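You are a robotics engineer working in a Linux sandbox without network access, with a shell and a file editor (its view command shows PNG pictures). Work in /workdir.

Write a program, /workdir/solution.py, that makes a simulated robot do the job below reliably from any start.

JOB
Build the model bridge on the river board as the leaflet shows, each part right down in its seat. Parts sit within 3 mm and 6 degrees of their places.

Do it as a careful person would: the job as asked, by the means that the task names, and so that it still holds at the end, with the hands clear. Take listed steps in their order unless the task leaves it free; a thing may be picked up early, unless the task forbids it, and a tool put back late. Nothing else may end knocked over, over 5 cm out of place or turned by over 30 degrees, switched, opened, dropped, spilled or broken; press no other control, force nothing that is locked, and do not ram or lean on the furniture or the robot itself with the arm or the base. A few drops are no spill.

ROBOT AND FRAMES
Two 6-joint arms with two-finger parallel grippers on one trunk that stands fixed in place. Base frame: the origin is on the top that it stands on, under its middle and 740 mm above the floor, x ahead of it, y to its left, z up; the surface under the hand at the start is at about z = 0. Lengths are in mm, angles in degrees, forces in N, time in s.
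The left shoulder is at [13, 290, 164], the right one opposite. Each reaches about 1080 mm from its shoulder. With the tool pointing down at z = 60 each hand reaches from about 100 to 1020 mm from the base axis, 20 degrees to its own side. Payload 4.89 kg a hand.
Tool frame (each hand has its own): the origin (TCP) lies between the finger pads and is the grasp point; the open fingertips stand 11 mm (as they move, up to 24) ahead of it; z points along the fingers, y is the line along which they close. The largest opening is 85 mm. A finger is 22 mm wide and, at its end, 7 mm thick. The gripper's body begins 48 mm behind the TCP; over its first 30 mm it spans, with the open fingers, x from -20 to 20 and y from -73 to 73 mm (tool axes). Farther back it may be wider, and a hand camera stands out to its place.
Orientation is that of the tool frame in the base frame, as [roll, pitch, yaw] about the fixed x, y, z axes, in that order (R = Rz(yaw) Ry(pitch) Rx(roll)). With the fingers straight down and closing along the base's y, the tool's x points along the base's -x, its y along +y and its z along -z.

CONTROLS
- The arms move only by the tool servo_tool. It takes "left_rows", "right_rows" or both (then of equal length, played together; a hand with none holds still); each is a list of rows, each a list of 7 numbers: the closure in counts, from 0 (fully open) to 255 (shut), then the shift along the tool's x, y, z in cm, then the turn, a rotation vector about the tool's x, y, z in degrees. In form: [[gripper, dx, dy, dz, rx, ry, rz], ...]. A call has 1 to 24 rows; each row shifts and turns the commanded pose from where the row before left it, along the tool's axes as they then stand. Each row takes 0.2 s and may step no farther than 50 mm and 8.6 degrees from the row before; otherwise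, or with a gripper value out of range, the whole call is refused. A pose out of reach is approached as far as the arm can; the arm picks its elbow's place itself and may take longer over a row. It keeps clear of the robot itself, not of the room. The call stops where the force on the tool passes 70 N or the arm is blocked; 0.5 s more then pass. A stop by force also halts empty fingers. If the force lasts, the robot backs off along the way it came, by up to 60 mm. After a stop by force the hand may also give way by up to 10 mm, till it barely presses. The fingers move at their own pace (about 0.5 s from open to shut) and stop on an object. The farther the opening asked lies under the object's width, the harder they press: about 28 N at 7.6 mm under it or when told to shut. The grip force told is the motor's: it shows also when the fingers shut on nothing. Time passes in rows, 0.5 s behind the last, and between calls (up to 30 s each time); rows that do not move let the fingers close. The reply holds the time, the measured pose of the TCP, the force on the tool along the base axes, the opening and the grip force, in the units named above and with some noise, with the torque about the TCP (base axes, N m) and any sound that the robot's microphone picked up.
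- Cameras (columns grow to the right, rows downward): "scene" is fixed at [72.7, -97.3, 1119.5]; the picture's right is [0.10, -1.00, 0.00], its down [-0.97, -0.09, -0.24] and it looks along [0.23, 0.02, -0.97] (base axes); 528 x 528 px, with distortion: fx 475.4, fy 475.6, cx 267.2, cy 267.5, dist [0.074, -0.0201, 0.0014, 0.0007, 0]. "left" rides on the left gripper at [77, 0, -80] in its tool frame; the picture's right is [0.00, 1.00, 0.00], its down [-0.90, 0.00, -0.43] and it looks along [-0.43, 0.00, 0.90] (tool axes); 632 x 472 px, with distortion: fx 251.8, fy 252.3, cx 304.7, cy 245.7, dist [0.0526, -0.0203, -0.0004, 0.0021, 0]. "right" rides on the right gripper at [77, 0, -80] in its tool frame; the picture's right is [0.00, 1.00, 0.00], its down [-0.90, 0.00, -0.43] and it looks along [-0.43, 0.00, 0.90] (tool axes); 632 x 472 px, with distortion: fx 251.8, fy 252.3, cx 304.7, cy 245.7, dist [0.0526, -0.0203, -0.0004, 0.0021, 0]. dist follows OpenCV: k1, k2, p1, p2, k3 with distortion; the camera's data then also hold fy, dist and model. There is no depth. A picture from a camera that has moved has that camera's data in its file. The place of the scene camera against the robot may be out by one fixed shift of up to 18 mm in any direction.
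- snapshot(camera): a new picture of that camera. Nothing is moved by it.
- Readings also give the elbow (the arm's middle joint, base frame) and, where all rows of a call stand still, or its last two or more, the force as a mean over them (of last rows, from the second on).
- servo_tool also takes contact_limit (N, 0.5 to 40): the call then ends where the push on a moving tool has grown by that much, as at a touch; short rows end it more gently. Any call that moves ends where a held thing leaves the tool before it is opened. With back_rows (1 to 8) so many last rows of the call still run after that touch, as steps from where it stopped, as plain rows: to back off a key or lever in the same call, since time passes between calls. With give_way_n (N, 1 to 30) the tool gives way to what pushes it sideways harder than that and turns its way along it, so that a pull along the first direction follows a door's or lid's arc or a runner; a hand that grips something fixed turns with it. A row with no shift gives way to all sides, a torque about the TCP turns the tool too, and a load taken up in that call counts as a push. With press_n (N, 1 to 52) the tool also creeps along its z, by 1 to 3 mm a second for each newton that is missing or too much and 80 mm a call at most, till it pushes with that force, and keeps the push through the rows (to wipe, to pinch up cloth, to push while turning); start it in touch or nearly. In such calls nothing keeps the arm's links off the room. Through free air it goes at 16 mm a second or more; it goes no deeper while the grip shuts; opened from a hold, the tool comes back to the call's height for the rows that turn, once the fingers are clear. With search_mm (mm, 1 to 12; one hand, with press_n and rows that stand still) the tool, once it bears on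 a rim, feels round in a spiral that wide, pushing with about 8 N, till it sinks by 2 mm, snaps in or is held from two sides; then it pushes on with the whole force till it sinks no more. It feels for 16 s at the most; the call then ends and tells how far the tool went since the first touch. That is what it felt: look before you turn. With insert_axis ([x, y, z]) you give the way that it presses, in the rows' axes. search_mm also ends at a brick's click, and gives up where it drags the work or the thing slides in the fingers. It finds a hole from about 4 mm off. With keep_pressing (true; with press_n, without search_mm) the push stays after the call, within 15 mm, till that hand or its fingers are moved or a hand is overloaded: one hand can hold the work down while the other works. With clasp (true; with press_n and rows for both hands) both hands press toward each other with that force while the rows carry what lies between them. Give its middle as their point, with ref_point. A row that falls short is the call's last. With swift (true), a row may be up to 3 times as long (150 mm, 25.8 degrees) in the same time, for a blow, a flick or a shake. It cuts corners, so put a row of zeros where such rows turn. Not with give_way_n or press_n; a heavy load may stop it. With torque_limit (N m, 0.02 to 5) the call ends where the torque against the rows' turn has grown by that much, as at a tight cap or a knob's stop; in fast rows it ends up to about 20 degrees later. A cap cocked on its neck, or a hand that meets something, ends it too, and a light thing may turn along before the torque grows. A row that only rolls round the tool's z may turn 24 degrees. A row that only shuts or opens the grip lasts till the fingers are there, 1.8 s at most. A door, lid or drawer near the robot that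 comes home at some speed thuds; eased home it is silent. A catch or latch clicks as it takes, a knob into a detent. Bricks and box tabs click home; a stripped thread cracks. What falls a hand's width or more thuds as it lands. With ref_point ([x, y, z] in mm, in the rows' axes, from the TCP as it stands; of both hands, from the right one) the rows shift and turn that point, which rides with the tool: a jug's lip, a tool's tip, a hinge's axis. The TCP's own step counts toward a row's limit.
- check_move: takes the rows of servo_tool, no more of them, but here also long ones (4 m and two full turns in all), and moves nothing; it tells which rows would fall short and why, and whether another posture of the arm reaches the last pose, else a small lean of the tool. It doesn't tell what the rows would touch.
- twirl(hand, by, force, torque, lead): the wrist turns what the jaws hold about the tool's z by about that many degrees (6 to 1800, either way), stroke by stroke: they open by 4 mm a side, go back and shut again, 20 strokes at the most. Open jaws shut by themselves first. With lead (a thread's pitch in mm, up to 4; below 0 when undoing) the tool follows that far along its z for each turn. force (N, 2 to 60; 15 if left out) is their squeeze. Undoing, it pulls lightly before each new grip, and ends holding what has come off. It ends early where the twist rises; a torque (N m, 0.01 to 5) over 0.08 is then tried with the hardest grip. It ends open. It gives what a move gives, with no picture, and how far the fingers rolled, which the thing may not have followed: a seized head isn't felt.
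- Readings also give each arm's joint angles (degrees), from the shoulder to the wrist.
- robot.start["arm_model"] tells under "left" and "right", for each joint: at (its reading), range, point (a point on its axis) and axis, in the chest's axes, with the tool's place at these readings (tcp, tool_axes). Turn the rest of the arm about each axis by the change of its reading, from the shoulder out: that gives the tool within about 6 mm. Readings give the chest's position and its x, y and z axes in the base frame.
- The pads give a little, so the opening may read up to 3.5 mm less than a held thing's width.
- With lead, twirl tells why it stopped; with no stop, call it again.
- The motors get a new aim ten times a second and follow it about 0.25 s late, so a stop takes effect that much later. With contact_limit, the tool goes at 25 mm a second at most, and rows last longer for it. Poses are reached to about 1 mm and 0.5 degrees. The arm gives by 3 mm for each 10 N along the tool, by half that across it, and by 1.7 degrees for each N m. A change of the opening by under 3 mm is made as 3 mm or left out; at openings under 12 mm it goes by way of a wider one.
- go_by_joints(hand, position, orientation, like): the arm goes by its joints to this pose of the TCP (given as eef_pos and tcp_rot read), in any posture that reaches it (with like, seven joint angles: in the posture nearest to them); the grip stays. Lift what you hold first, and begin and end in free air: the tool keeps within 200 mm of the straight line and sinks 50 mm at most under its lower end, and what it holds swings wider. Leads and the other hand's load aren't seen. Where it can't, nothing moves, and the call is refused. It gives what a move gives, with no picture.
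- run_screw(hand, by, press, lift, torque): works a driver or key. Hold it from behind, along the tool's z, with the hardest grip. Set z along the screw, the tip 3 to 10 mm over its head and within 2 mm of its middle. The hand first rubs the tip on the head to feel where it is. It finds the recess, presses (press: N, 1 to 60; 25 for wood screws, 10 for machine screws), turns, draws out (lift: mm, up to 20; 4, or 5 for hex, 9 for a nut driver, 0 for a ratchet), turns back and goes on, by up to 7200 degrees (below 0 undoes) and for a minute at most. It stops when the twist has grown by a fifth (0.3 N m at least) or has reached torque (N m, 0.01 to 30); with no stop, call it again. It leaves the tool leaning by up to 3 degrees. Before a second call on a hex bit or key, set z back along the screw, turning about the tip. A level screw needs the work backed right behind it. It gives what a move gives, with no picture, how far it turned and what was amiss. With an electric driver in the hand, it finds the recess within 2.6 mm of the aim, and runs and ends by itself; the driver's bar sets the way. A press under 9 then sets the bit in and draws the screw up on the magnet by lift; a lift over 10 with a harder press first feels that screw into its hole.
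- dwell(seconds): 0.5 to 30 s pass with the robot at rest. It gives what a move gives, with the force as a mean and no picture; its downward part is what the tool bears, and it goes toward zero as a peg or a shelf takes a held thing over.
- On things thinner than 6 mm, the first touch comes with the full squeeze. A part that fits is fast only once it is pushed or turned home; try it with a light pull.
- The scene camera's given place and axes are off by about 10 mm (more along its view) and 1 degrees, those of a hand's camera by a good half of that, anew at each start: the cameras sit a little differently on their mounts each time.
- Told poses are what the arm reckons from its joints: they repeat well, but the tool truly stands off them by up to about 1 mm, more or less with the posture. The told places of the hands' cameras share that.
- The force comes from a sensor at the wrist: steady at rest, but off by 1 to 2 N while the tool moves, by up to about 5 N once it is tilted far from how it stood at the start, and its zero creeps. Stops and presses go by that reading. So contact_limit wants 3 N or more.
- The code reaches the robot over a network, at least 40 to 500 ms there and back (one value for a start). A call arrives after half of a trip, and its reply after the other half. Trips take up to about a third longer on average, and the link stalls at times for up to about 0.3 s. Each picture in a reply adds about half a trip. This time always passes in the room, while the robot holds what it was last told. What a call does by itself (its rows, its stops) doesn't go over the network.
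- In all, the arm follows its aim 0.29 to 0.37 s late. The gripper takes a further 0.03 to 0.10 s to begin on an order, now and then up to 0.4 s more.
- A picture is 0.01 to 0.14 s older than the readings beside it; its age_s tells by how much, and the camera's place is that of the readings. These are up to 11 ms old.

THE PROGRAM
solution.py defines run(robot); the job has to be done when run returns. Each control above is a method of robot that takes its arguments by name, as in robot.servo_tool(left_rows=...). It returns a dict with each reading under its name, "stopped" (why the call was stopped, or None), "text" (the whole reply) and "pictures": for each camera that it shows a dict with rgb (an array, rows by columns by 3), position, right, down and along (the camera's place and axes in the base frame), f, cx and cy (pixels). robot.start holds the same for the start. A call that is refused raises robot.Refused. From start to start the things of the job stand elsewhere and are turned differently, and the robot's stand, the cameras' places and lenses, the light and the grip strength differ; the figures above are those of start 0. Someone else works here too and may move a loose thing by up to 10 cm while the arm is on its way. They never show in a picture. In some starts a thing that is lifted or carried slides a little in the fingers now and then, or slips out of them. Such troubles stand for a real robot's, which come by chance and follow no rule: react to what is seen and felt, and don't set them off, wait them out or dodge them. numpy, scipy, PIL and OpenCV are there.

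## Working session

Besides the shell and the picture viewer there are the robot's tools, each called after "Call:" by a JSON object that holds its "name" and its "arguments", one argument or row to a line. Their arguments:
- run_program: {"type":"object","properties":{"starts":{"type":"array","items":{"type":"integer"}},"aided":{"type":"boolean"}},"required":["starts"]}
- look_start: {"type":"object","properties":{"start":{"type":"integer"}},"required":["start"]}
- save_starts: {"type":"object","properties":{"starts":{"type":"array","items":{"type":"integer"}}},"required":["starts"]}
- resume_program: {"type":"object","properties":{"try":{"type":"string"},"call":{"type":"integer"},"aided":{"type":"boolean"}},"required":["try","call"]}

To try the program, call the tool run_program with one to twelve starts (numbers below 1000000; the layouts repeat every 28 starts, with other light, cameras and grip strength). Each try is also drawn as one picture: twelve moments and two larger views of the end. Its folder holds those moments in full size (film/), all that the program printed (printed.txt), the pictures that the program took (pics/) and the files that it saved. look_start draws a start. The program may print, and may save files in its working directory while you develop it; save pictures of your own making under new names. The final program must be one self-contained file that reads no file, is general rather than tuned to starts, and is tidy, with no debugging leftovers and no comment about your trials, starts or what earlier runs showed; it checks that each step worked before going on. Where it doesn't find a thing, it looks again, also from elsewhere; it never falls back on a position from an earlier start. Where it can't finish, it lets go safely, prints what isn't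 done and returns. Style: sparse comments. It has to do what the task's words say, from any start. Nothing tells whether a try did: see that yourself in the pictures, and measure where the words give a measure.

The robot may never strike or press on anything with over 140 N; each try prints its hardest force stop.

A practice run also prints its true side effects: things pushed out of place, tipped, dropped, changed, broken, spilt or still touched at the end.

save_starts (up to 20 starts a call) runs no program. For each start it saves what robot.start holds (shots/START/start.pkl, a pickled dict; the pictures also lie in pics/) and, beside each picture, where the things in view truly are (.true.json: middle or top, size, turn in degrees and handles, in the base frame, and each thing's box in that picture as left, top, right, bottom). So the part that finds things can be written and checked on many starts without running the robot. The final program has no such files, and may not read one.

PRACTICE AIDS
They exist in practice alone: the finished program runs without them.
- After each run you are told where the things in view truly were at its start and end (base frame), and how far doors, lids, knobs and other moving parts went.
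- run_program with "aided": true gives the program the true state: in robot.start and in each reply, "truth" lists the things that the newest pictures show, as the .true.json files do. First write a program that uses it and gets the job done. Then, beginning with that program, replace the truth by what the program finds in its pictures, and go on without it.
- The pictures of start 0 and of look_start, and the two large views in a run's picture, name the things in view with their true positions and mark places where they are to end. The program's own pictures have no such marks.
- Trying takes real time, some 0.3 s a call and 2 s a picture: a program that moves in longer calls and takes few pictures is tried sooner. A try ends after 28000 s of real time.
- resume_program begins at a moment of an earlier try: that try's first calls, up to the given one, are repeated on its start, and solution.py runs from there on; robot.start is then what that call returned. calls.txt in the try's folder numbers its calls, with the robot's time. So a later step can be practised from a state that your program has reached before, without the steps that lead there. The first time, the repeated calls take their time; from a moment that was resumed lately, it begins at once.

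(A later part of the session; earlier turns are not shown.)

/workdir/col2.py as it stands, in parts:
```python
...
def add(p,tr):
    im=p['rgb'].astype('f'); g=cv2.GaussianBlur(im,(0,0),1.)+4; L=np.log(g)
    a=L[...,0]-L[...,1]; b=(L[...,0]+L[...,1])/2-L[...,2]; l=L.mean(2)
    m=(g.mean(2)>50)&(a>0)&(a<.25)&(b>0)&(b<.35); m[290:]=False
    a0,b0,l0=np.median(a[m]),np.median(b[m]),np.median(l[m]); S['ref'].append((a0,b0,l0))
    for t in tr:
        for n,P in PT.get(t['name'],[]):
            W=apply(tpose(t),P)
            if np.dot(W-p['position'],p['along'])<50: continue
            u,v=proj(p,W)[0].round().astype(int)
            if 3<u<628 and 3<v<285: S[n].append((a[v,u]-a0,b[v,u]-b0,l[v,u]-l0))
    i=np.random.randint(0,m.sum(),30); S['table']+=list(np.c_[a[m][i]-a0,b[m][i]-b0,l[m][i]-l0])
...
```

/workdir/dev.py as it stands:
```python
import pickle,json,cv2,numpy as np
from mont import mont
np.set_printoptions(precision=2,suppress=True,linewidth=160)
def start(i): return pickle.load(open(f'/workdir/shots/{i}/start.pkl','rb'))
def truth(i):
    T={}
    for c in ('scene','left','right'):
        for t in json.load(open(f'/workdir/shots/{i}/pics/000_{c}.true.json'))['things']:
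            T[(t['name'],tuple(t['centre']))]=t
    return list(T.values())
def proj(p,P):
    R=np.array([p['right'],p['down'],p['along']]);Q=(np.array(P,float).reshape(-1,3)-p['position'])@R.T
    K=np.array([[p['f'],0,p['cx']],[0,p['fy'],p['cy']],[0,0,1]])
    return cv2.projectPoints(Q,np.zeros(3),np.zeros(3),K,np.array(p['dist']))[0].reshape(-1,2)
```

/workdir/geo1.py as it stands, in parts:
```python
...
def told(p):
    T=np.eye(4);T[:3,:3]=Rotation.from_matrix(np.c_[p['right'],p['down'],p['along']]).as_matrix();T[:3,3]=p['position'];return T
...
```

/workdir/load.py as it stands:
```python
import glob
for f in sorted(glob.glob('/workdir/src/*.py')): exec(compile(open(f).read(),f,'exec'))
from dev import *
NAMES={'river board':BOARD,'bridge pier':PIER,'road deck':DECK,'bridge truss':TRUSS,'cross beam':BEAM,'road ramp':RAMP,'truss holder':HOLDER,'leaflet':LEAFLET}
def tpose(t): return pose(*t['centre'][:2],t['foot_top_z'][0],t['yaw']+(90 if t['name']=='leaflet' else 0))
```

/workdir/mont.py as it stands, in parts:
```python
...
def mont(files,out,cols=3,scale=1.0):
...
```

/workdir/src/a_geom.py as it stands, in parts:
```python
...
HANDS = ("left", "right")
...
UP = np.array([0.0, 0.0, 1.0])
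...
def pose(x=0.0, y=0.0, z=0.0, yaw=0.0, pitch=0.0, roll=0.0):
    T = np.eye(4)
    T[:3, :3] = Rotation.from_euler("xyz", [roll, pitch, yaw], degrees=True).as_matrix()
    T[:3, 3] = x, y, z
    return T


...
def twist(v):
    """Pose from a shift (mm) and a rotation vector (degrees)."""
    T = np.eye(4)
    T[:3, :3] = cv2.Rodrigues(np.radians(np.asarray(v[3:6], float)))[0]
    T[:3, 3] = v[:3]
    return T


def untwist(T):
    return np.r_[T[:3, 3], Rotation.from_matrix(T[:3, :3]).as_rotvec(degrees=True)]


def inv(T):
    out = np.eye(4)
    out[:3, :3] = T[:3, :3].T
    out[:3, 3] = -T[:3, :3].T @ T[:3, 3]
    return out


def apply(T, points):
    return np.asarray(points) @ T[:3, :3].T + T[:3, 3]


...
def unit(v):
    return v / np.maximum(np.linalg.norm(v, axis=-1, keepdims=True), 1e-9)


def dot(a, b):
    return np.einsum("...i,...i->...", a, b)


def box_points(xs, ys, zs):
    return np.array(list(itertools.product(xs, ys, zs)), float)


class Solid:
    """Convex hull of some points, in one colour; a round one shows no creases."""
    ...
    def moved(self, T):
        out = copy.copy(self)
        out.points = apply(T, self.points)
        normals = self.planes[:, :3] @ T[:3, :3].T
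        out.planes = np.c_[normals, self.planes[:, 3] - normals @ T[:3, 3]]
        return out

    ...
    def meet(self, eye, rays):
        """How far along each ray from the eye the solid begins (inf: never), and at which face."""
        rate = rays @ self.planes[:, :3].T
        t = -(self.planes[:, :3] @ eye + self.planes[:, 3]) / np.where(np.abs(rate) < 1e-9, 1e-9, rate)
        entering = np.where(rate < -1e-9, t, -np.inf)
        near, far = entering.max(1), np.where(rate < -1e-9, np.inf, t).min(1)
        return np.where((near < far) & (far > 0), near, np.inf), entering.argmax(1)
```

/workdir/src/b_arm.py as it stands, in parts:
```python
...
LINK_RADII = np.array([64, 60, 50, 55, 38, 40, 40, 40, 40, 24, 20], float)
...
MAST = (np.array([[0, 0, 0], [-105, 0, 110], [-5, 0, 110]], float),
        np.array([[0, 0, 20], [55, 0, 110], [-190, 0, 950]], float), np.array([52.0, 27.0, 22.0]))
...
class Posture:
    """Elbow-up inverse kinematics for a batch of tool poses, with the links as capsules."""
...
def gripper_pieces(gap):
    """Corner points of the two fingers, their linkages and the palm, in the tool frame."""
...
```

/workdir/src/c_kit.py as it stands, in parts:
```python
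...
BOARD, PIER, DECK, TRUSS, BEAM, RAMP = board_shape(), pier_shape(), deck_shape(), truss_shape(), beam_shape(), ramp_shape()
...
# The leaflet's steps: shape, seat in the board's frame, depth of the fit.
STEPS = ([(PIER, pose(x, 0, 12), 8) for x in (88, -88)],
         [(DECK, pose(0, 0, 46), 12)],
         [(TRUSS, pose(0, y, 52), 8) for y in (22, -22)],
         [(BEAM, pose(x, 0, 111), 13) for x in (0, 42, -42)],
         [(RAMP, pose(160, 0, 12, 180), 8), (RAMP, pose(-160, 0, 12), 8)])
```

Call:
{"name": "run_program", "arguments": {
  "starts": [0,2],
  "aided": true
}}

```text
start 0: the program crashed; ended at 334 s after 173 calls; force stops 0; side effects: bridge ramp1 is still touched; picture: runs/008_start0/film.png
truly, at the start (base frame, mm): river board middle [198.0, 80.0, 10.0], turned 75.0 degrees; bridge pier middle [454.0, 220.0, 23.0], turned -143.0 degrees; road ramp middle [203.0, -286.0, 24.0], turned 10.0 degrees; bridge pier middle [461.0, 317.0, 23.0], turned -171.0 degrees; road ramp middle [366.0, -448.0, 24.0], turned 16.0 degrees; road deck middle [290.0, 425.0, 7.0], turned -31.0 degrees; bridge truss middle [410.0, -4.0, 48.0], turned -113.0 degrees; bridge truss middle [451.0, -21.0, 48.0], turned -113.0 degrees; cross beam middle [445.0, 116.0, 10.0], turned -127.0 degrees; cross beam middle [450.0, -378.0, 10.0], turned -112.0 degrees; cross beam middle [488.0, -232.0, 10.0], turned -99.0 degrees; leaflet middle [615.0, 6.0, 133.0], turned -89.0 degrees; truss holder middle [430.0, -13.0, 13.0], turned -113.0 degrees
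truly, at the end (base frame, mm): river board middle [197.0, 78.0, 10.0], turned 75.0 degrees; bridge pier middle [174.0, -7.0, 37.0], turned 75.0 degrees; road ramp middle [203.0, -286.0, 24.0], turned 10.0 degrees; bridge pier middle [220.0, 163.0, 37.0], turned 75.0 degrees; road ramp middle [366.0, -449.0, 64.0], turned 16.0 degrees; road deck middle [197.0, 77.0, 55.0], turned 75.0 degrees; bridge truss middle [180.0, 94.0, 94.0], turned 75.0 degrees; bridge truss middle [219.0, 71.0, 90.0], turned 75.0 degrees; cross beam middle [210.0, 115.0, 130.0], turned 75.0 degrees; cross beam middle [188.0, 34.0, 127.0], turned 77.0 degrees; cross beam middle [199.0, 75.0, 128.0], turned 75.0 degrees; truss holder middle [431.0, -13.0, 13.0], turned -113.0 degrees
e: [-0.4, 0.0, -0.5] left_mean force: [-0.13, -0.13, -0.43] left_moment: [0.01, -0.09, 0.01] left_finger_gap: 66.4 left_grip_force: 0.0 left_joint angles: [-29.4, -1
  truth [ 0.5 -1.9  1.   0.   0.  -2. ] 12 t 218.6
beam left 0.5 stop None gap 10.0 F [-0.1  0.2  0.2] t 227.6
  above True None gap 10.0 F [ 0.4  0.1 -0.1]
  down stopped in row 5 (left hand): the force  [  0.6   0.5 -13.3   0.    0.2  -0.3] [ 0.  -0.1  0.8]
  press [  1.5   0.7 -11.5   0.    0.1  -0.3] [0.4 0.7 8.6] None
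  search [ 1.3  1.2 -9.7  0.2  0.2 -1. ] [0.3 0.1 8. ] t: 263.2 left_eef_pos: [209.8, 119.1, 148.9] left_tcp_rot: [-179.8, -0.2, -14.0] left_wrist_force: [0.5, 0.9, 6.2] left_mean force: [0.26, 0.13, 7.97] left_moment: [0.1, 0.1, -0.05] left_finger_gap: 10.0 left_grip_force: 28.2 left_joint angles: [40.2, -19.7, 0
  truth [-1.5 -0.5  1.   0.   0.   0. ] 14 t 267.3
beam right 0.9 stop None gap 10.0 F [ 0.3 -0.   0.1] t 275.4
  above True None gap 10.0 F [-0.4 -0.1 -0.4]
  down stopped in row 6 (right hand): the force [ 0.2  1.1 -7.4  0.2  0.2 -0.2] [-0.2 -0.7 -0.3]
  press [ 1.6  0.1 -5.7  0.2  0.2 -0.1] [-1.2 -2.7 10.4] None
  search [ 0.6  5.9 -4.3  0.4 -0.1 -0.9] [-1.1 -1.   8.2] t: 313.5 left_eef_pos: [458.5, 487.4, 376.9] left_tcp_rot: [-179.8, -0.2, -170.7] left_wrist_force: [-0.3, -0.3, 0.2] left_mean force: [-0.45, -0.18, 0.01] left_moment: [0.04, -0.04, -0.01] left_finger_gap: 18.0 left_grip_force: 0.0 left_joint angles: [-29.0, 
  truth [-5.  -2.2  1.   0.   0.   2. ] 9 t 317.3
ramp right 0.3 stop None gap 44.0 F [-0.1 -0.2  0.5] t 328.9
Traceback (most recent call last):
  File "solution.py", line 594, in run
    try: ok=A.travel(h,raised(Q,depth+12))
            ~~~~~~~~^^^^^^^^^^^^^^^^^^^^^^
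  File "solution.py", line 504, in travel
    stop = self.play(hand, path, still=2)
  File "solution.py", line 427, in play
    self.reading = self.robot.servo_tool(**{hand + "_rows": self.rows(hand, chunk)}, **options)
                   ~~~~~~~~~~~~~~~~~~~~~^^^^^^^^^^^^^^^^^^^^^^^^^^^^^^^^^^^^^^^^^^^^^^^^^^^^^^^
Refused: row 19 steps farther than a row can; nothing moved

start 2: the program ran to its end; ended at 52 s after 30 calls; force stops 0; side effects: none; picture: runs/008_start2/film.png
truly, at the start (base frame, mm): river board middle [199.0, 34.0, 10.0], turned 80.0 degrees; bridge pier middle [314.0, 323.0, 23.0], turned -107.0 degrees; road ramp middle [282.0, -327.0, 24.0], turned 92.0 degrees; bridge pier middle [409.0, 339.0, 23.0], turned 141.0 degrees; road ramp middle [121.0, -297.0, 24.0], turned 140.0 degrees; road deck middle [387.0, 471.0, 7.0], turned -20.0 degrees; bridge truss middle [348.0, 44.0, 48.0], turned -97.0 degrees; bridge truss middle [392.0, 39.0, 48.0], turned -97.0 degrees; cross beam middle [395.0, -198.0, 10.0], turned -140.0 degrees; cross beam middle [355.0, -92.0, 10.0], turned -59.0 degrees; cross beam middle [461.0, -264.0, 10.0], turned 53.0 degrees; leaflet middle [556.0, 60.0, 133.0], turned -87.0 degrees; truss holder middle [370.0, 42.0, 13.0], turned -97.0 degrees
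truly, at the end (base frame, mm): river board middle [199.0, 33.0, 10.0], turned 80.0 degrees; bridge pier middle [214.0, 119.0, 37.0], turned 80.0 degrees; road ramp middle [282.0, -327.0, 24.0], turned 92.0 degrees; bridge pier middle [394.0, 309.0, 23.0], turned 136.0 degrees; road ramp middle [121.0, -297.0, 24.0], turned 140.0 degrees; road deck middle [387.0, 471.0, 7.0], turned -20.0 degrees; bridge truss middle [348.0, 44.0, 48.0], turned -97.0 degrees; cross beam middle [395.0, -198.0, 10.0], turned -140.0 degrees; cross beam middle [461.0, -264.0, 10.0], turned 53.0 degrees; truss holder middle [370.0, 42.0, 13.0], turned -97.0 degrees; leaflet middle [556.0, 60.0, 133.0], turned -87.0 degrees; antler piece middle [265.0, 599.0, 56.0], turned -90.0 degrees; moose muzzle middle [265.0, 637.0, 38.0], turned -90.0 degrees
pier left 0.3 stop None gap 24.0 F [ 0.1 -0.5  1.4] t 11.7
  above True None gap 24.0 F [ 1.4 -0.7 -0.4]
  down stopped in row 6 (left hand): the force  [ 0.3  0.  -5.3 -0.1  0.2  0. ] [ 0.7 -0.1  1.3]
  press [ 0.6  0.2 -5.2 -0.   0.2 -0. ] [-1.2  2.  10. ] None
  search [-0.2  1.9 -5.2  0.5  0.3  0.3] [0.1 1.2 8.5] t: 33.1 left_eef_pos: [213.7, 118.8, 53.1] left_tcp_rot: [-179.5, -0.3, -10.3] left_wrist_force: [0.9, 0.6, 0.9] left_mean force: [0.15, 1.2, 8.53] left_moment: [-0.04, 0.1, 0.01] left_finger_gap: 24.0 left_grip_force: 25.6 left_joint angles: [40.0, -7.0, 0.0,
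  truth [-1.7 -0.   2.   0.   0.   0. ] 0 t 37.2
pier left 0.4 stop None gap 24.0 F [ 0.4  0.8 -0.1] t 47.4
the left hand was stopped on its way: stopped in row 7 (left hand): the held thing left the tool; the commanded pose is now the measured one t: 52.3
left_eef_pos: [349.1, 234.7, 156.2]
left_tcp_rot: [-179.9, -0.3, 34.6]
left_wrist_force: [1.5, -0.1, -0.7]
left_moment: [0.02, 0.21, 0.0]
left_finger_gap: 0.0
left_grip_force: 21.0
left_joint angles: [9.9, -18.9, 0.0, 134.3, 115.6, 90.3, -135.5]
left_elbow: [-77.1, 436.8, 566.0]
right_eef_po
```

```bash
cd /workdir && cut -c1-200 runs/008_start0/printed.txt | head -70; cat runs/008_start0/calls.txt | sed -n 1,30p | cut -c1-160
```

```text
pier left 0.4 stop None gap 24.0 F [-0.3 -0.1  0.2] t 11.3
  above True None gap 24.0 F [ 0.1 -0.3 -0.5]
  down stopped in row 6 (left hand): the force  [ 0.7  0.1 -2.5 -0.  -0.   0.1] [ 0.  -0.3  0.7]
  press [ 0.8  0.2 -2.4  0.1  0.   0.1] [-2.8  1.6 11.1] None
  search [ 0.4  1.4 -2.4  0.7  0.1  0.1] [-0.4  1.4  8.1] t: 28.7 left_eef_pos: [220.8, 163.5, 50.3] left_tcp_rot: [-179.3, -0.1, -15.1] left_wrist_force: [0.1, 0.4, 0.4] left_mean force: [-0.41, 1.44
  truth [-0.9 -0.5  2.   0.   0.   0. ] 0 t 31.8
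pier left 0.4 stop None gap 24.0 F [0.1 0.2 0.2] t 42.5
  above True None gap 24.0 F [-0.1  0.1 -0. ]
  down stopped in row 5 (left hand): the force  [ 0.   0.5 -7.3 -0.1 -0.2 -0. ] [-0.9 -0.1  0.8]
  press [-0.7  0.9 -5.  -0.1 -0.1 -0. ] [-5.4  2.4  9. ] None
  search [-2.1  2.4 -1.3  0.6 -1.3  0.3] [0.4 0.2 8. ] t: 61.9 left_eef_pos: [172.6, -6.8, 49.2] left_tcp_rot: [-179.4, 1.3, -15.3] left_wrist_force: [-0.2, -0.2, 1.3] left_mean force: [0.4, 0.16, 8.0
  truth [-2.5  1.6  2.   0.   0.   0. ] 0 t 65.2
deck left 0.7 stop None gap 58.0 F [-0.3 -0.1  1. ] t 77.7
  above True None gap 58.4 F [ 0.5 -0.1 -1.1]
  down stopped in row 5 (left hand): the force  [  2.1  -0.2 -13.3   0.1   0.3   0.1] [0.3 0.1 0.6]
  press [ 2.5 -0.1 -9.5 -0.1 -0.2 -0. ] [-0.4  1.   4.5] None
  search [ 4.6  0.2 -1.3 -0.1 -0.4  0.7] [-2.  -0.7  6.2] t: 96.7 left_eef_pos: [197.1, 77.4, 71.1] left_tcp_rot: [180.0, -9.6, -105.7] left_wrist_force: [0.2, 1.0, 0.1] left_mean force: [-2.0, -0.74,
  truth [-2.2  0.4  2.   0.   0.  -1. ] 0 t 100.6
truss right 0.5 stop None gap 6.0 F [ 0.2 -0.3  0.3] t 110.9
  above True None gap 6.0 F [ 0.3 -0.1 -0.5]
  down stopped in row 5 (right hand): the force [-0.9 -0.  -9.8 -0.2 -0.1  0.1] [ 0.5 -0.4  1.1]
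  press [-1.2 -0.1 -9.7 -0.2 -0.2 -0. ] [-0.9 -1.6 10.8] None
  search [-5.3  0.4 -5.  -0.2 -1.3  0.7] [-0.6 -1.1  7.6] t: 138.8 left_eef_pos: [454.1, 488.8, 380.2] left_tcp_rot: [179.9, 0.1, -169.8] left_wrist_force: [-0.2, -0.1, -0.9] left_mean force: [-0.13, 
  truth [ 6.4  0.4  1.   0.   0.  -1. ] 3 t 142.2
truss right 0.6 stop None gap 6.0 F [ 0.1 -0.2  0.1] t 154.4
  above True None gap 6.0 F [ 0.4  0.  -0.3]
  down stopped in row 5 (right hand): the force [ -0.1  -0.2 -10.4   0.   -0.1   0.3] [ 0.3 -0.5  1.4]
  press [ -0.4  -0.5 -10.1   0.1  -0.1   0.3] [-1.  -2.2 10.4] None
  search [ 2.3  1.  -4.8  0.1 -1.3 -0.2] [-0.4 -2.2  7.7] t: 172.1 left_eef_pos: [454.1, 488.8, 380.2] left_tcp_rot: [179.9, 0.1, -169.8] left_wrist_force: [-0.2, -0.2, -0.7] left_mean force: [-0.18, 
  truth [-1.3 -0.1  1.   0.   0.   0. ] 0 t 175.4
beam right 0.5 stop None gap 10.0 F [ 0.1 -0.2  0.3] t 184.7
  above True None gap 10.0 F [ 0.2 -0.1 -0.2]
  down stopped in row 6 (right hand): the force [  0.2  -0.7 -12.    0.2   0.2  -0.1] [-0.4  0.   1.3]
  press [  0.4  -0.9 -11.4   0.3  -0.2  -0.1] [-0.6 -1.3 10.2] None
  search [  0.6  -1.2 -11.6   0.1  -0.2  -0.1] [-0.4 -0.9  7.8] t: 214.8 left_eef_pos: [454.1, 488.8, 380.3] left_tcp_rot: [179.9, 0.1, -169.8] left_wrist_force: [-0.4, 0.0, -0.5] left_mean force: [-0
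  truth [ 0.5 -1.9  1.   0.   0.  -2. ] 12 t 218.6
beam left 0.5 stop None gap 10.0 F [-0.1  0.2  0.2] t 227.6
  above True None gap 10.0 F [ 0.4  0.1 -0.1]
  down stopped in row 5 (left hand): the force  [  0.6   0.5 -13.3   0.    0.2  -0.3] [ 0.  -0.1  0.8]
  press [  1.5   0.7 -11.5   0.    0.1  -0.3] [0.4 0.7 8.6] None
  search [ 1.3  1.2 -9.7  0.2  0.2 -1. ] [0.3 0.1 8. ] t: 263.2 left_eef_pos: [209.8, 119.1, 148.9] left_tcp_rot: [-179.8, -0.2, -14.0] left_wrist_force: [0.5, 0.9, 6.2] left_mean force: [0.26, 0.13, 
  truth [-1.5 -0.5  1.   0.   0.   0. ] 14 t 267.3
beam right 0.9 stop None gap 10.0 F [ 0.3 -0.   0.1] t 275.4
  above True None gap 10.0 F [-0.4 -0.1 -0.4]
  down stopped in row 6 (right hand): the force [ 0.2  1.1 -7.4  0.2  0.2 -0.2] [-0.2 -0.7 -0.3]
  press [ 1.6  0.1 -5.7  0.2  0.2 -0.1] [-1.2 -2.7 10.4] None
  search [ 0.6  5.9 -4.3  0.4 -0.1 -0.9] [-1.1 -1.   8.2] t: 313.5 left_eef_pos: [458.5, 487.4, 376.9] left_tcp_rot: [-179.8, -0.2, -170.7] left_wrist_force: [-0.3, -0.3, 0.2] left_mean force: [-0.45,
  truth [-5.  -2.2  1.   0.   0.   2. ] 9 t 317.3
ramp right 0.3 stop None gap 44.0 F [-0.1 -0.2  0.5] t 328.9
Traceback (most recent call last):
  File "solution.py", line 594, in run
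    try: ok=A.travel(h,raised(Q,depth+12))
            ~~~~~~~~^^^^^^^^^^^^^^^^^^^^^^
  File "solution.py", line 504, in travel
    stop = self.play(hand, path, still=2)
  File "solution.py", line 427, in play
    self.reading = self.robot.servo_tool(**{hand + "_rows": self.rows(hand, chunk)}, **options)
                   ~~~~~~~~~~~~~~~~~~~~~^^^^^^^^^^^^^^^^^^^^^^^^^^^^^^^^^^^^^^^^^^^^^^^^^^^^^^^
Refused: row 19 steps farther than a row can; nothing moved
1 0.9 s servo_tool
2 2.1 s servo_tool
3 2.7 s check_move
4 6.4 s servo_tool
5 6.6 s snapshot
6 7.8 s servo_tool
7 9.9 s servo_tool
8 11.3 s servo_tool
9 13.0 s servo_tool
10 13.2 s snapshot
11 13.4 s check_move
12 18.7 s servo_tool
13 18.9 s snapshot
14 21.0 s servo_tool
15 22.7 s servo_tool
16 28.7 s servo_tool
17 28.8 s snapshot
18 30.0 s servo_tool
19 31.8 s servo_tool
20 31.9 s snapshot
21 32.2 s check_move
22 37.5 s servo_tool
23 37.7 s snapshot
24 38.9 s servo_tool
25 41.1 s servo_tool
26 42.5 s servo_tool
27 44.2 s servo_tool
28 44.4 s snapshot
29 44.6 s check_move
30 50.1 s servo_tool
```

View /workdir/runs/008_start0/film.png

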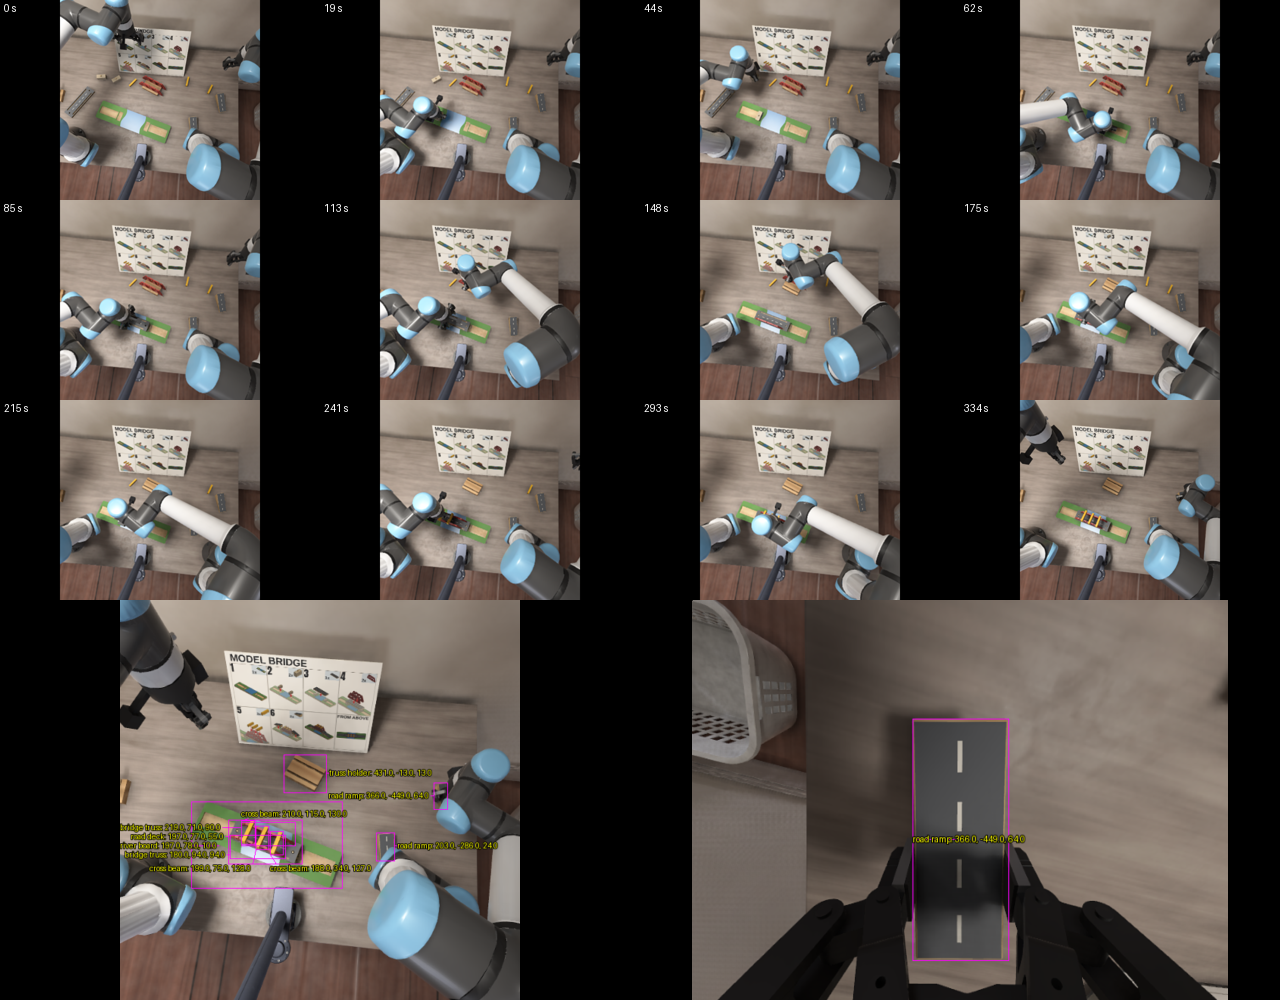

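```bash
cd /workdir && python - <<'E'
import re
s=open('src/c_kit.py').read()
s=s.replace('''STEPS = ([(PIER, pose(x, 0, 12), 8) for x in (88, -88)],
         [(DECK, pose(0, 0, 46), 12)],
         [(TRUSS, pose(0, y, 52), 8) for y in (22, -22)],
         [(BEAM, pose(x, 0, 111), 13) for x in (0, 42, -42)],
         [(RAMP, pose(160, 0, 12, 180), 8), (RAMP, pose(-160, 0, 12), 8)])''','''STEPS = ([(PIER, pose(x, 0, 14), 6) for x in (88, -88)],
         [(DECK, pose(0, 0, 48), 12)],
         [(TRUSS, pose(0, y, 54), 8) for y in (22, -22)],
         [(BEAM, pose(x, 0, 113), 13) for x in (0, 42, -42)],
         [(RAMP, pose(160, 0, 14, 180), 6), (RAMP, pose(-160, 0, 14), 6)])''')
open('src/c_kit.py','w').write(s)
E
cat > src/d_vision.py <<'E'
# ---------------------------------------------------------------- seeing

# Log colour ratios (red to green, both to blue), measured from the table's.
CHROMA = {"table": (0.0, 0.0), "stone": (-0.01, 0.07), "road": (-0.10, -0.15), "paper": (-0.06, -0.07),
          "white": (-0.06, -0.05), "wood": (0.11, 0.30), "green": (-0.43, 0.26), "blue": (-0.45, -0.55),
          "red": (0.85, 0.45), "yellow": (0.16, 1.10), "any": (0.0, 0.0)}
COLOURS = list(CHROMA)
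CHROMAS = np.array(list(CHROMA.values()))


def sample(image, uv):
    flat = uv.reshape(-1, 2).astype(np.float32)
    rows = np.resize(flat, (-(-len(flat) // 1024), 1024, 2))
    values = cv2.remap(image, rows, None, cv2.INTER_LINEAR, borderMode=cv2.BORDER_CONSTANT)
    return values.reshape(-1, *image.shape[2:])[:len(flat)].reshape(uv.shape[:-1] + image.shape[2:])


def cast(eye, rays, solids):
    """For each ray the depth, colour, face normal and index of the first solid that it meets."""
    depth, colour = np.full(len(rays), np.inf), np.zeros(len(rays), int)
    normal, index = np.zeros((len(rays), 3)), np.full(len(rays), -1)
    ways = unit(rays)
    for i, solid in enumerate(solids):
        middle = solid.points.mean(0) - eye
        spare = middle @ middle - ((solid.points - middle - eye) ** 2).sum(1).max()
        near = np.flatnonzero(ways @ middle > (np.sqrt(spare) if spare > 0 else -np.inf))
        if len(near):
            t, face = solid.meet(eye, rays[near])
            first = t < depth[near]
            hit = near[first]
            depth[hit], colour[hit], index[hit] = t[first], COLOURS.index(solid.colour), i
            normal[hit] = UP if solid.round else solid.planes[face[first], :3]
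    return depth, colour, normal, index


class Camera:
    """A pinhole at a pose, with the parts of the picture that the robot leaves free."""

    def __init__(self, picture, T):
        self.focal, self.centre = np.array([picture["f"], picture["fy"]]), np.array([picture["cx"], picture["cy"]])
        self.size, self.T = np.array(picture["rgb"].shape[1::-1]), T

    def project(self, points):
        local = (points - self.T[:3, 3]) @ self.T[:3, :3]
        return local[..., :2] / np.maximum(local[..., 2:], 5.0) * self.focal + self.centre, local[..., 2]

    def rays(self, uv):
        return np.c_[(uv - self.centre) / self.focal, np.ones(len(uv))] @ self.T[:3, :3].T

    def on_level(self, uv, z):
        rays = self.rays(uv)
        return self.T[:3, 3] + rays * ((z - self.T[2, 3]) / np.minimum(rays[:, 2], -0.05))[:, None]

    def cover(self, mask, points, value):
        uv, depth = self.project(points)
        if (depth > 8).sum() > 2:
            cv2.fillConvexPoly(mask, cv2.convexHull(np.clip(uv[depth > 8], -4000, 4000).round().astype(np.int32)), value)


class View(Camera):
    """One picture, straightened and prepared for finding colours and edges."""

    def __init__(self, picture, mount, grey, gripper, links):
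        self.told = np.eye(4)
        self.told[:3] = np.column_stack([picture[k] for k in ("right", "down", "along", "position")])
        self.told[:3, :3] = Rotation.from_matrix(self.told[:3, :3]).as_matrix()
        super().__init__(picture, self.told @ mount)
        K = np.array([[self.focal[0], 0, self.centre[0]], [0, self.focal[1], self.centre[1]], [0, 0, 1]])
        maps = cv2.initUndistortRectifyMap(K, np.array(picture["dist"], float), None, K, tuple(self.size), cv2.CV_32FC1)
        self.rgb = cv2.remap(picture["rgb"], *maps, cv2.INTER_CUBIC, borderMode=cv2.BORDER_REPLICATE)
        free = cv2.remap(np.ones(self.rgb.shape[:2], np.uint8), *maps, cv2.INTER_NEAREST)
        ball = unit(box_points((-1, 0, 1), (-1, 0, 1), (-1, 0, 1)))
        for a, b, radius in links:
            self.cover(free, np.vstack([a + (b - a) * t + (radius + 4) * ball for t in (0, 0.25, 0.5, 0.75, 1)]), 0)
        self.room = cv2.erode(free, np.ones((5, 5)), borderValue=0).astype(np.float32)
        for solid in gripper:
            self.cover(free, solid.points, 0)
        self.free = cv2.erode(free, np.ones((13, 13)), borderValue=1) * self.room
        self.gripper = gripper

        sharp = cv2.GaussianBlur(self.rgb.astype(np.float32), (0, 0), 0.6)
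        scale = cv2.GaussianBlur(sharp.mean(2), (0, 0), 3.0)[..., None] + 25
        gx, gy = (cv2.Sobel(sharp, cv2.CV_32F, i, 1 - i, scale=1 / 8) for i in (1, 0))
        self.tensor = np.dstack([(gx * gx).mean(2), (gx * gy).mean(2), (gy * gy).mean(2)])
        self.scale = scale[..., 0]
        logs = np.log(cv2.GaussianBlur(sharp, (0, 0), 0.8) + 4)
        chroma = np.dstack([logs[..., 0] - logs[..., 1], logs[..., :2].mean(2) - logs[..., 2]])
        self.light = logs.mean(2)
        usable = (self.free > 0) & (self.light > 4.0) & (self.light < 5.45)
        values, self.grey = chroma[usable][::7], np.array(grey, np.float32)
        for width in (0.09, 0.06, 0.04, 0.04):
            alike = np.abs(values - self.grey).max(1) < width
            if alike.sum() > 0.2 * len(values) > 0:
                self.grey = np.median(values[alike], 0)
        self.chroma = chroma - self.grey


class Edges:
    """The bits of a shape's edges that ought to show in a view, and what the picture holds across each."""

    def __init__(self, view, shape, T, others, reach, held=False):
        points = apply(T, shape.points)
        uv, depth = view.project(points)
        along = view.project(points + shape.tangents @ T[:3, :3].T)[0] - uv
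        normal = unit(along)[:, ::-1] * [1, -1]
        keep = (depth > 25) & (np.linalg.norm(along, axis=1) * depth > 0.3 * view.focal[0])
        keep = np.flatnonzero(keep & (sample(view.room if held else view.free, uv) > 0.99))
        uv, depth, normal = uv[keep], depth[keep], normal[keep]
        solids = [s.moved(T) for s in shape.solids] + others + (view.gripper if held else [])
        rays = view.rays(np.vstack([uv - 1.4 * normal, uv, uv + 1.4 * normal]))
        met, colour, face, index = (v.reshape(3, len(uv), *v.shape[1:]) for v in cast(view.T[:3, 3], rays, solids))
        own = (index >= 0) & (index < len(shape.solids))
        shown = (met[1] > depth - 0.8) & (own[0] | own[2]) & ~(~own & (met < depth - 1.5)).any(0)
        shown &= ~(own & (colour == COLOURS.index("any")))[::2].any(0)
        crease = (colour[0] == colour[2]) & own[0] & own[2]
        shown &= ~crease | (dot(face[0], face[2]) < 0.8)
        keep, uv, depth, normal = keep[shown], uv[shown], depth[shown], normal[shown]
        self.uv, self.normal, self.count = uv, normal, len(uv)
        self.weight = np.where(crease[shown], 0.6, 1.0)

        pull = np.c_[normal * view.focal, -dot(normal, uv - view.centre)] / depth[:, None] @ view.T[:3, :3].T @ T[:3, :3]
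        self.jacobian = np.c_[pull, np.radians(np.cross(shape.points[keep], pull))]
        self.reach = reach
        across = uv[:, None] + np.arange(-reach - 2, reach + 3)[:, None] * normal[:, None]
        tensor, (nx, ny) = sample(view.tensor, across), normal.T[:, :, None]
        square = tensor[..., 0] * nx * nx + 2 * tensor[..., 1] * nx * ny + tensor[..., 2] * ny * ny
        slope = np.sqrt(np.maximum(square, 0))
        strength = np.maximum(slope - 0.7 * np.sqrt(np.maximum(tensor[..., 0] + tensor[..., 2] - square, 0)), 0)
        strength = (strength / (sample(view.scale, across) + 1e-3))[:, 2:-2] ** 2
        contrast = (CHROMAS[colour[2]] - CHROMAS[colour[0]])[shown]
        chroma, size = sample(view.chroma, across), np.linalg.norm(contrast, axis=1)[:, None]
        share = dot(chroma[:, 4:] - chroma[:, :-4], contrast[:, None]) / (size ** 2 + 1e-9)
        doubt = np.clip(1 - size / 0.25, 0.05, 1)
        before, middle, after = slope[:, 1:-3], slope[:, 2:-2], slope[:, 3:-1]
        peak = (middle > before) & (middle >= after) & (sample(view.room, across)[:, 2:-2] > 0.99)
        self.response = peak * strength / (strength + 0.016 ** 2) * (doubt + (1 - doubt) * np.clip(share / 0.35, 0, 1))
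        offset = 0.5 * (before - after) / np.minimum(before - 2 * middle + after, -1e-6)
        self.place = np.arange(-reach, reach + 1) + np.clip(offset, -0.5, 0.5)

    def votes(self, changes, blur):
        """How well the picture bears out each of these small changes of the pose."""
        table = cv2.GaussianBlur(self.response * self.weight[:, None], (2 * int(3 * blur) + 1, 1), blur) * blur * 2.5
        table = np.pad(np.minimum(table, 1), ((0, 0), (1, 1))).astype(np.float32)
        at = np.clip((changes @ self.jacobian.T + self.reach + 1.5).astype(int), 0, 2 * self.reach + 2)
        return table[np.arange(self.count), at].sum(1)

    def matches(self, change, width):
        score = self.response * np.exp(-0.5 * ((self.place - (self.jacobian @ change)[:, None]) / width) ** 2)
        best = np.arange(self.count), score.argmax(1)
        return self.place[best], score[best] * self.weight


class Fit:
    """A shape's pose, drawn onto the edges in some views.

    spread: how far the guess may be off along and about the shape's axes; search: how far to scan for it."""

    def __init__(self, views, shape, guess, spread, others=(), search=(0, 0, 0, 0, 0, 0), held=False):
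        self.T, self.shape, others = guess, shape, list(others)
        prior = np.diag(1 / np.array(spread, float) ** 2)
        search = np.array(search, float)
        for span in (search, search / 3) if search.any() else ():
            edges = [Edges(v, shape, self.T, others, 24, held) for v in views]
            jacobian = np.vstack([e.jacobian for e in edges])
            if len(jacobian) < 12:
                break
            pixels = span * np.sqrt((jacobian ** 2).mean(0))
            blur = max(1.0, pixels.max() / 9)
            steps = [np.linspace(-s, s, 2 * int(np.ceil(p / blur)) + 1) for s, p in zip(span, pixels)]
            changes = np.stack(np.meshgrid(*steps), -1).reshape(-1, 6).astype(np.float32)
            votes = sum(e.votes(changes, blur) for e in edges if e.count)
            self.T = self.T @ twist(changes[(votes * (1 - 0.03 * ((changes / (search + 1e-9)) ** 2).sum(1))).argmax()])
        for widths in ((2.0, 1.5, 1.2, 1.0), (1.2, 0.9, 0.7, 0.7)):
            self.edges = [Edges(v, shape, self.T, others, 5, held) for v in views]
            jacobian, change = np.vstack([e.jacobian for e in self.edges]), np.zeros(6)
            self.count = len(jacobian)
            for width in widths:
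                place, weight = map(np.concatenate, zip(*(e.matches(change, width) for e in self.edges)))
                trust = weight / (0.3 ** 2 * max(1.0, weight.sum() / 40))
                self.knowledge = jacobian.T * trust @ jacobian
                change = np.linalg.solve(self.knowledge + prior, jacobian.T * trust @ place - prior @ untwist(inv(guess) @ self.T))
            self.T = self.T @ twist(change)
        self.support = weight.sum() / max(sum(e.weight.sum() for e in self.edges), 12)
        self.doubt = np.sqrt(np.diag(np.linalg.inv(self.knowledge + prior)))
E
cat > vdev.py <<'E'
exec(open('/workdir/load.py').read())
import time
def toolpose(r,h): return pose(*r[h+'_eef_pos'],*r[h+'_tcp_rot'][::-1])
def mkview(h,r,s,mount=np.eye(4),grey=(0.12,0.16)):
    T=toolpose(r,h); grip=[Solid(apply(T,p)) for p in gripper_pieces(r[h+'_finger_gap'])]
    links=list(zip(*MAST))
    for k in HANDS:
        P=Posture(k,toolpose(r,k)); n=7 if k==h else 11
        links+=list(zip(P.a[0,:n],P.b[0,:n],LINK_RADII))[: (5 if k==h else 11)]
    v=View(s['pictures'][h],mount,grey,grip,links); v.tool=T; return v
def draw(v,fits,z=2,crop=False,mask=True):
    im=cv2.cvtColor(v.rgb,cv2.COLOR_RGB2BGR).astype(np.float32)
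    im=np.clip(im*1.25,0,255)
    if mask: im[...,0]+=60*(1-v.free)
    im=cv2.resize(np.clip(im,0,255).astype(np.uint8),None,fx=z,fy=z,interpolation=cv2.INTER_CUBIC)
    al=[]
    for f in fits:
        e=Edges(v,f.shape,f.T,getattr(f,'others',[]),5,getattr(f,'held',False)); pl,w=e.matches(np.zeros(6),0.7)
        for p,q in zip(e.uv,w/e.weight):
            c=(0,255,0) if q>0.5 else (0,255,255) if q>0.2 else (255,0,255)
            cv2.circle(im,tuple(np.round(((p+0.5)*z-0.5)*8).astype(int)),8,c,-1,cv2.LINE_AA,3)
        al.append(e.uv)
    if crop and sum(map(len,al)):
        al=np.vstack(al)*z; a=np.maximum(al.min(0)-30,0).astype(int); b=(al.max(0)+30).astype(int); im=im[a[1]:b[1],a[0]:b[0]]
    return im
E
cat > t1.py <<'E'
exec(open('vdev.py').read())
L=pickle.load(open('runs/007_start0/log.pkl','rb'))
ims=[]
for h,r,s in L:
    t0=time.time(); v=mkview(h,r,s); t1=time.time()
    b=[t for t in truth(0) if t['name']=='river board'][0]
    f=Fit([v],BOARD,tpose(b),(10,10,10,1,1,3),search=(12,12,0,0,0,2))
    f=Fit([v],BOARD,f.T,(10,10,10,1,1,3),search=(4,4,10,0,0,0))
    print(h,v.grey,f.count,f'{f.support:.2f}',untwist(inv(tpose(b))@f.T),f.doubt,f'{t1-t0:.2f} {time.time()-t1:.2f}')
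    ims.append(draw(v,[f],1))
mont(ims[:9],'v/a.png',3)
E
python t1.py
```

```text
left [0.08 0.13] 270 0.84 [-5.33  0.03 -8.32  2.12  0.46 -0.03] [0.31 0.15 0.45 0.39 0.16 0.05] 0.07 0.03
left [0.09 0.12] 354 0.84 [-4.58  0.31 -6.15 -0.36  0.03 -0.08] [0.21 0.15 0.34 0.5  0.14 0.04] 0.06 0.03
left [0.08 0.12] 253 0.86 [-0.13  4.95 -5.74  0.1   0.2  -0.21] [0.17 0.15 0.32 0.42 0.12 0.03] 0.06 0.03
left [0.09 0.13] 353 0.83 [-4.22  0.39 -6.29 -0.39  0.08 -0.08] [0.14 0.08 0.15 0.29 0.07 0.03] 0.06 0.05
left [0.08 0.12] 299 0.86 [ 0.43 -4.79 -5.61 -0.4  -0.3  -0.21] [0.13 0.13 0.32 0.33 0.1  0.04] 0.07 0.04
right [0.08 0.13] 130 0.79 [ 7.27  5.69  0.8   1.66 -0.54 -0.5 ] [0.92 0.56 0.8  0.33 0.33 0.2 ] 0.06 0.02
right [0.09 0.14] 354 0.81 [ 3.25  4.78 -0.35  1.45 -0.18 -0.22] [0.2  0.14 0.43 0.44 0.18 0.04] 0.06 0.04
right [0.09 0.14] 431 0.80 [-2.41  3.03 -2.17  0.22  0.35 -0.32] [0.15 0.2  0.31 0.22 0.08 0.05] 0.06 0.04
right [0.09 0.14] 354 0.83 [ 3.69  3.21 -0.81  0.48 -0.13 -0.27] [0.13 0.08 0.17 0.26 0.07 0.03] 0.06 0.04
right [0.09 0.14] 195 0.82 [ 5.06 -1.88  0.21  0.4  -0.57 -0.31] [0.11 0.17 0.5  0.4  0.16 0.06] 0.06 0.03
```

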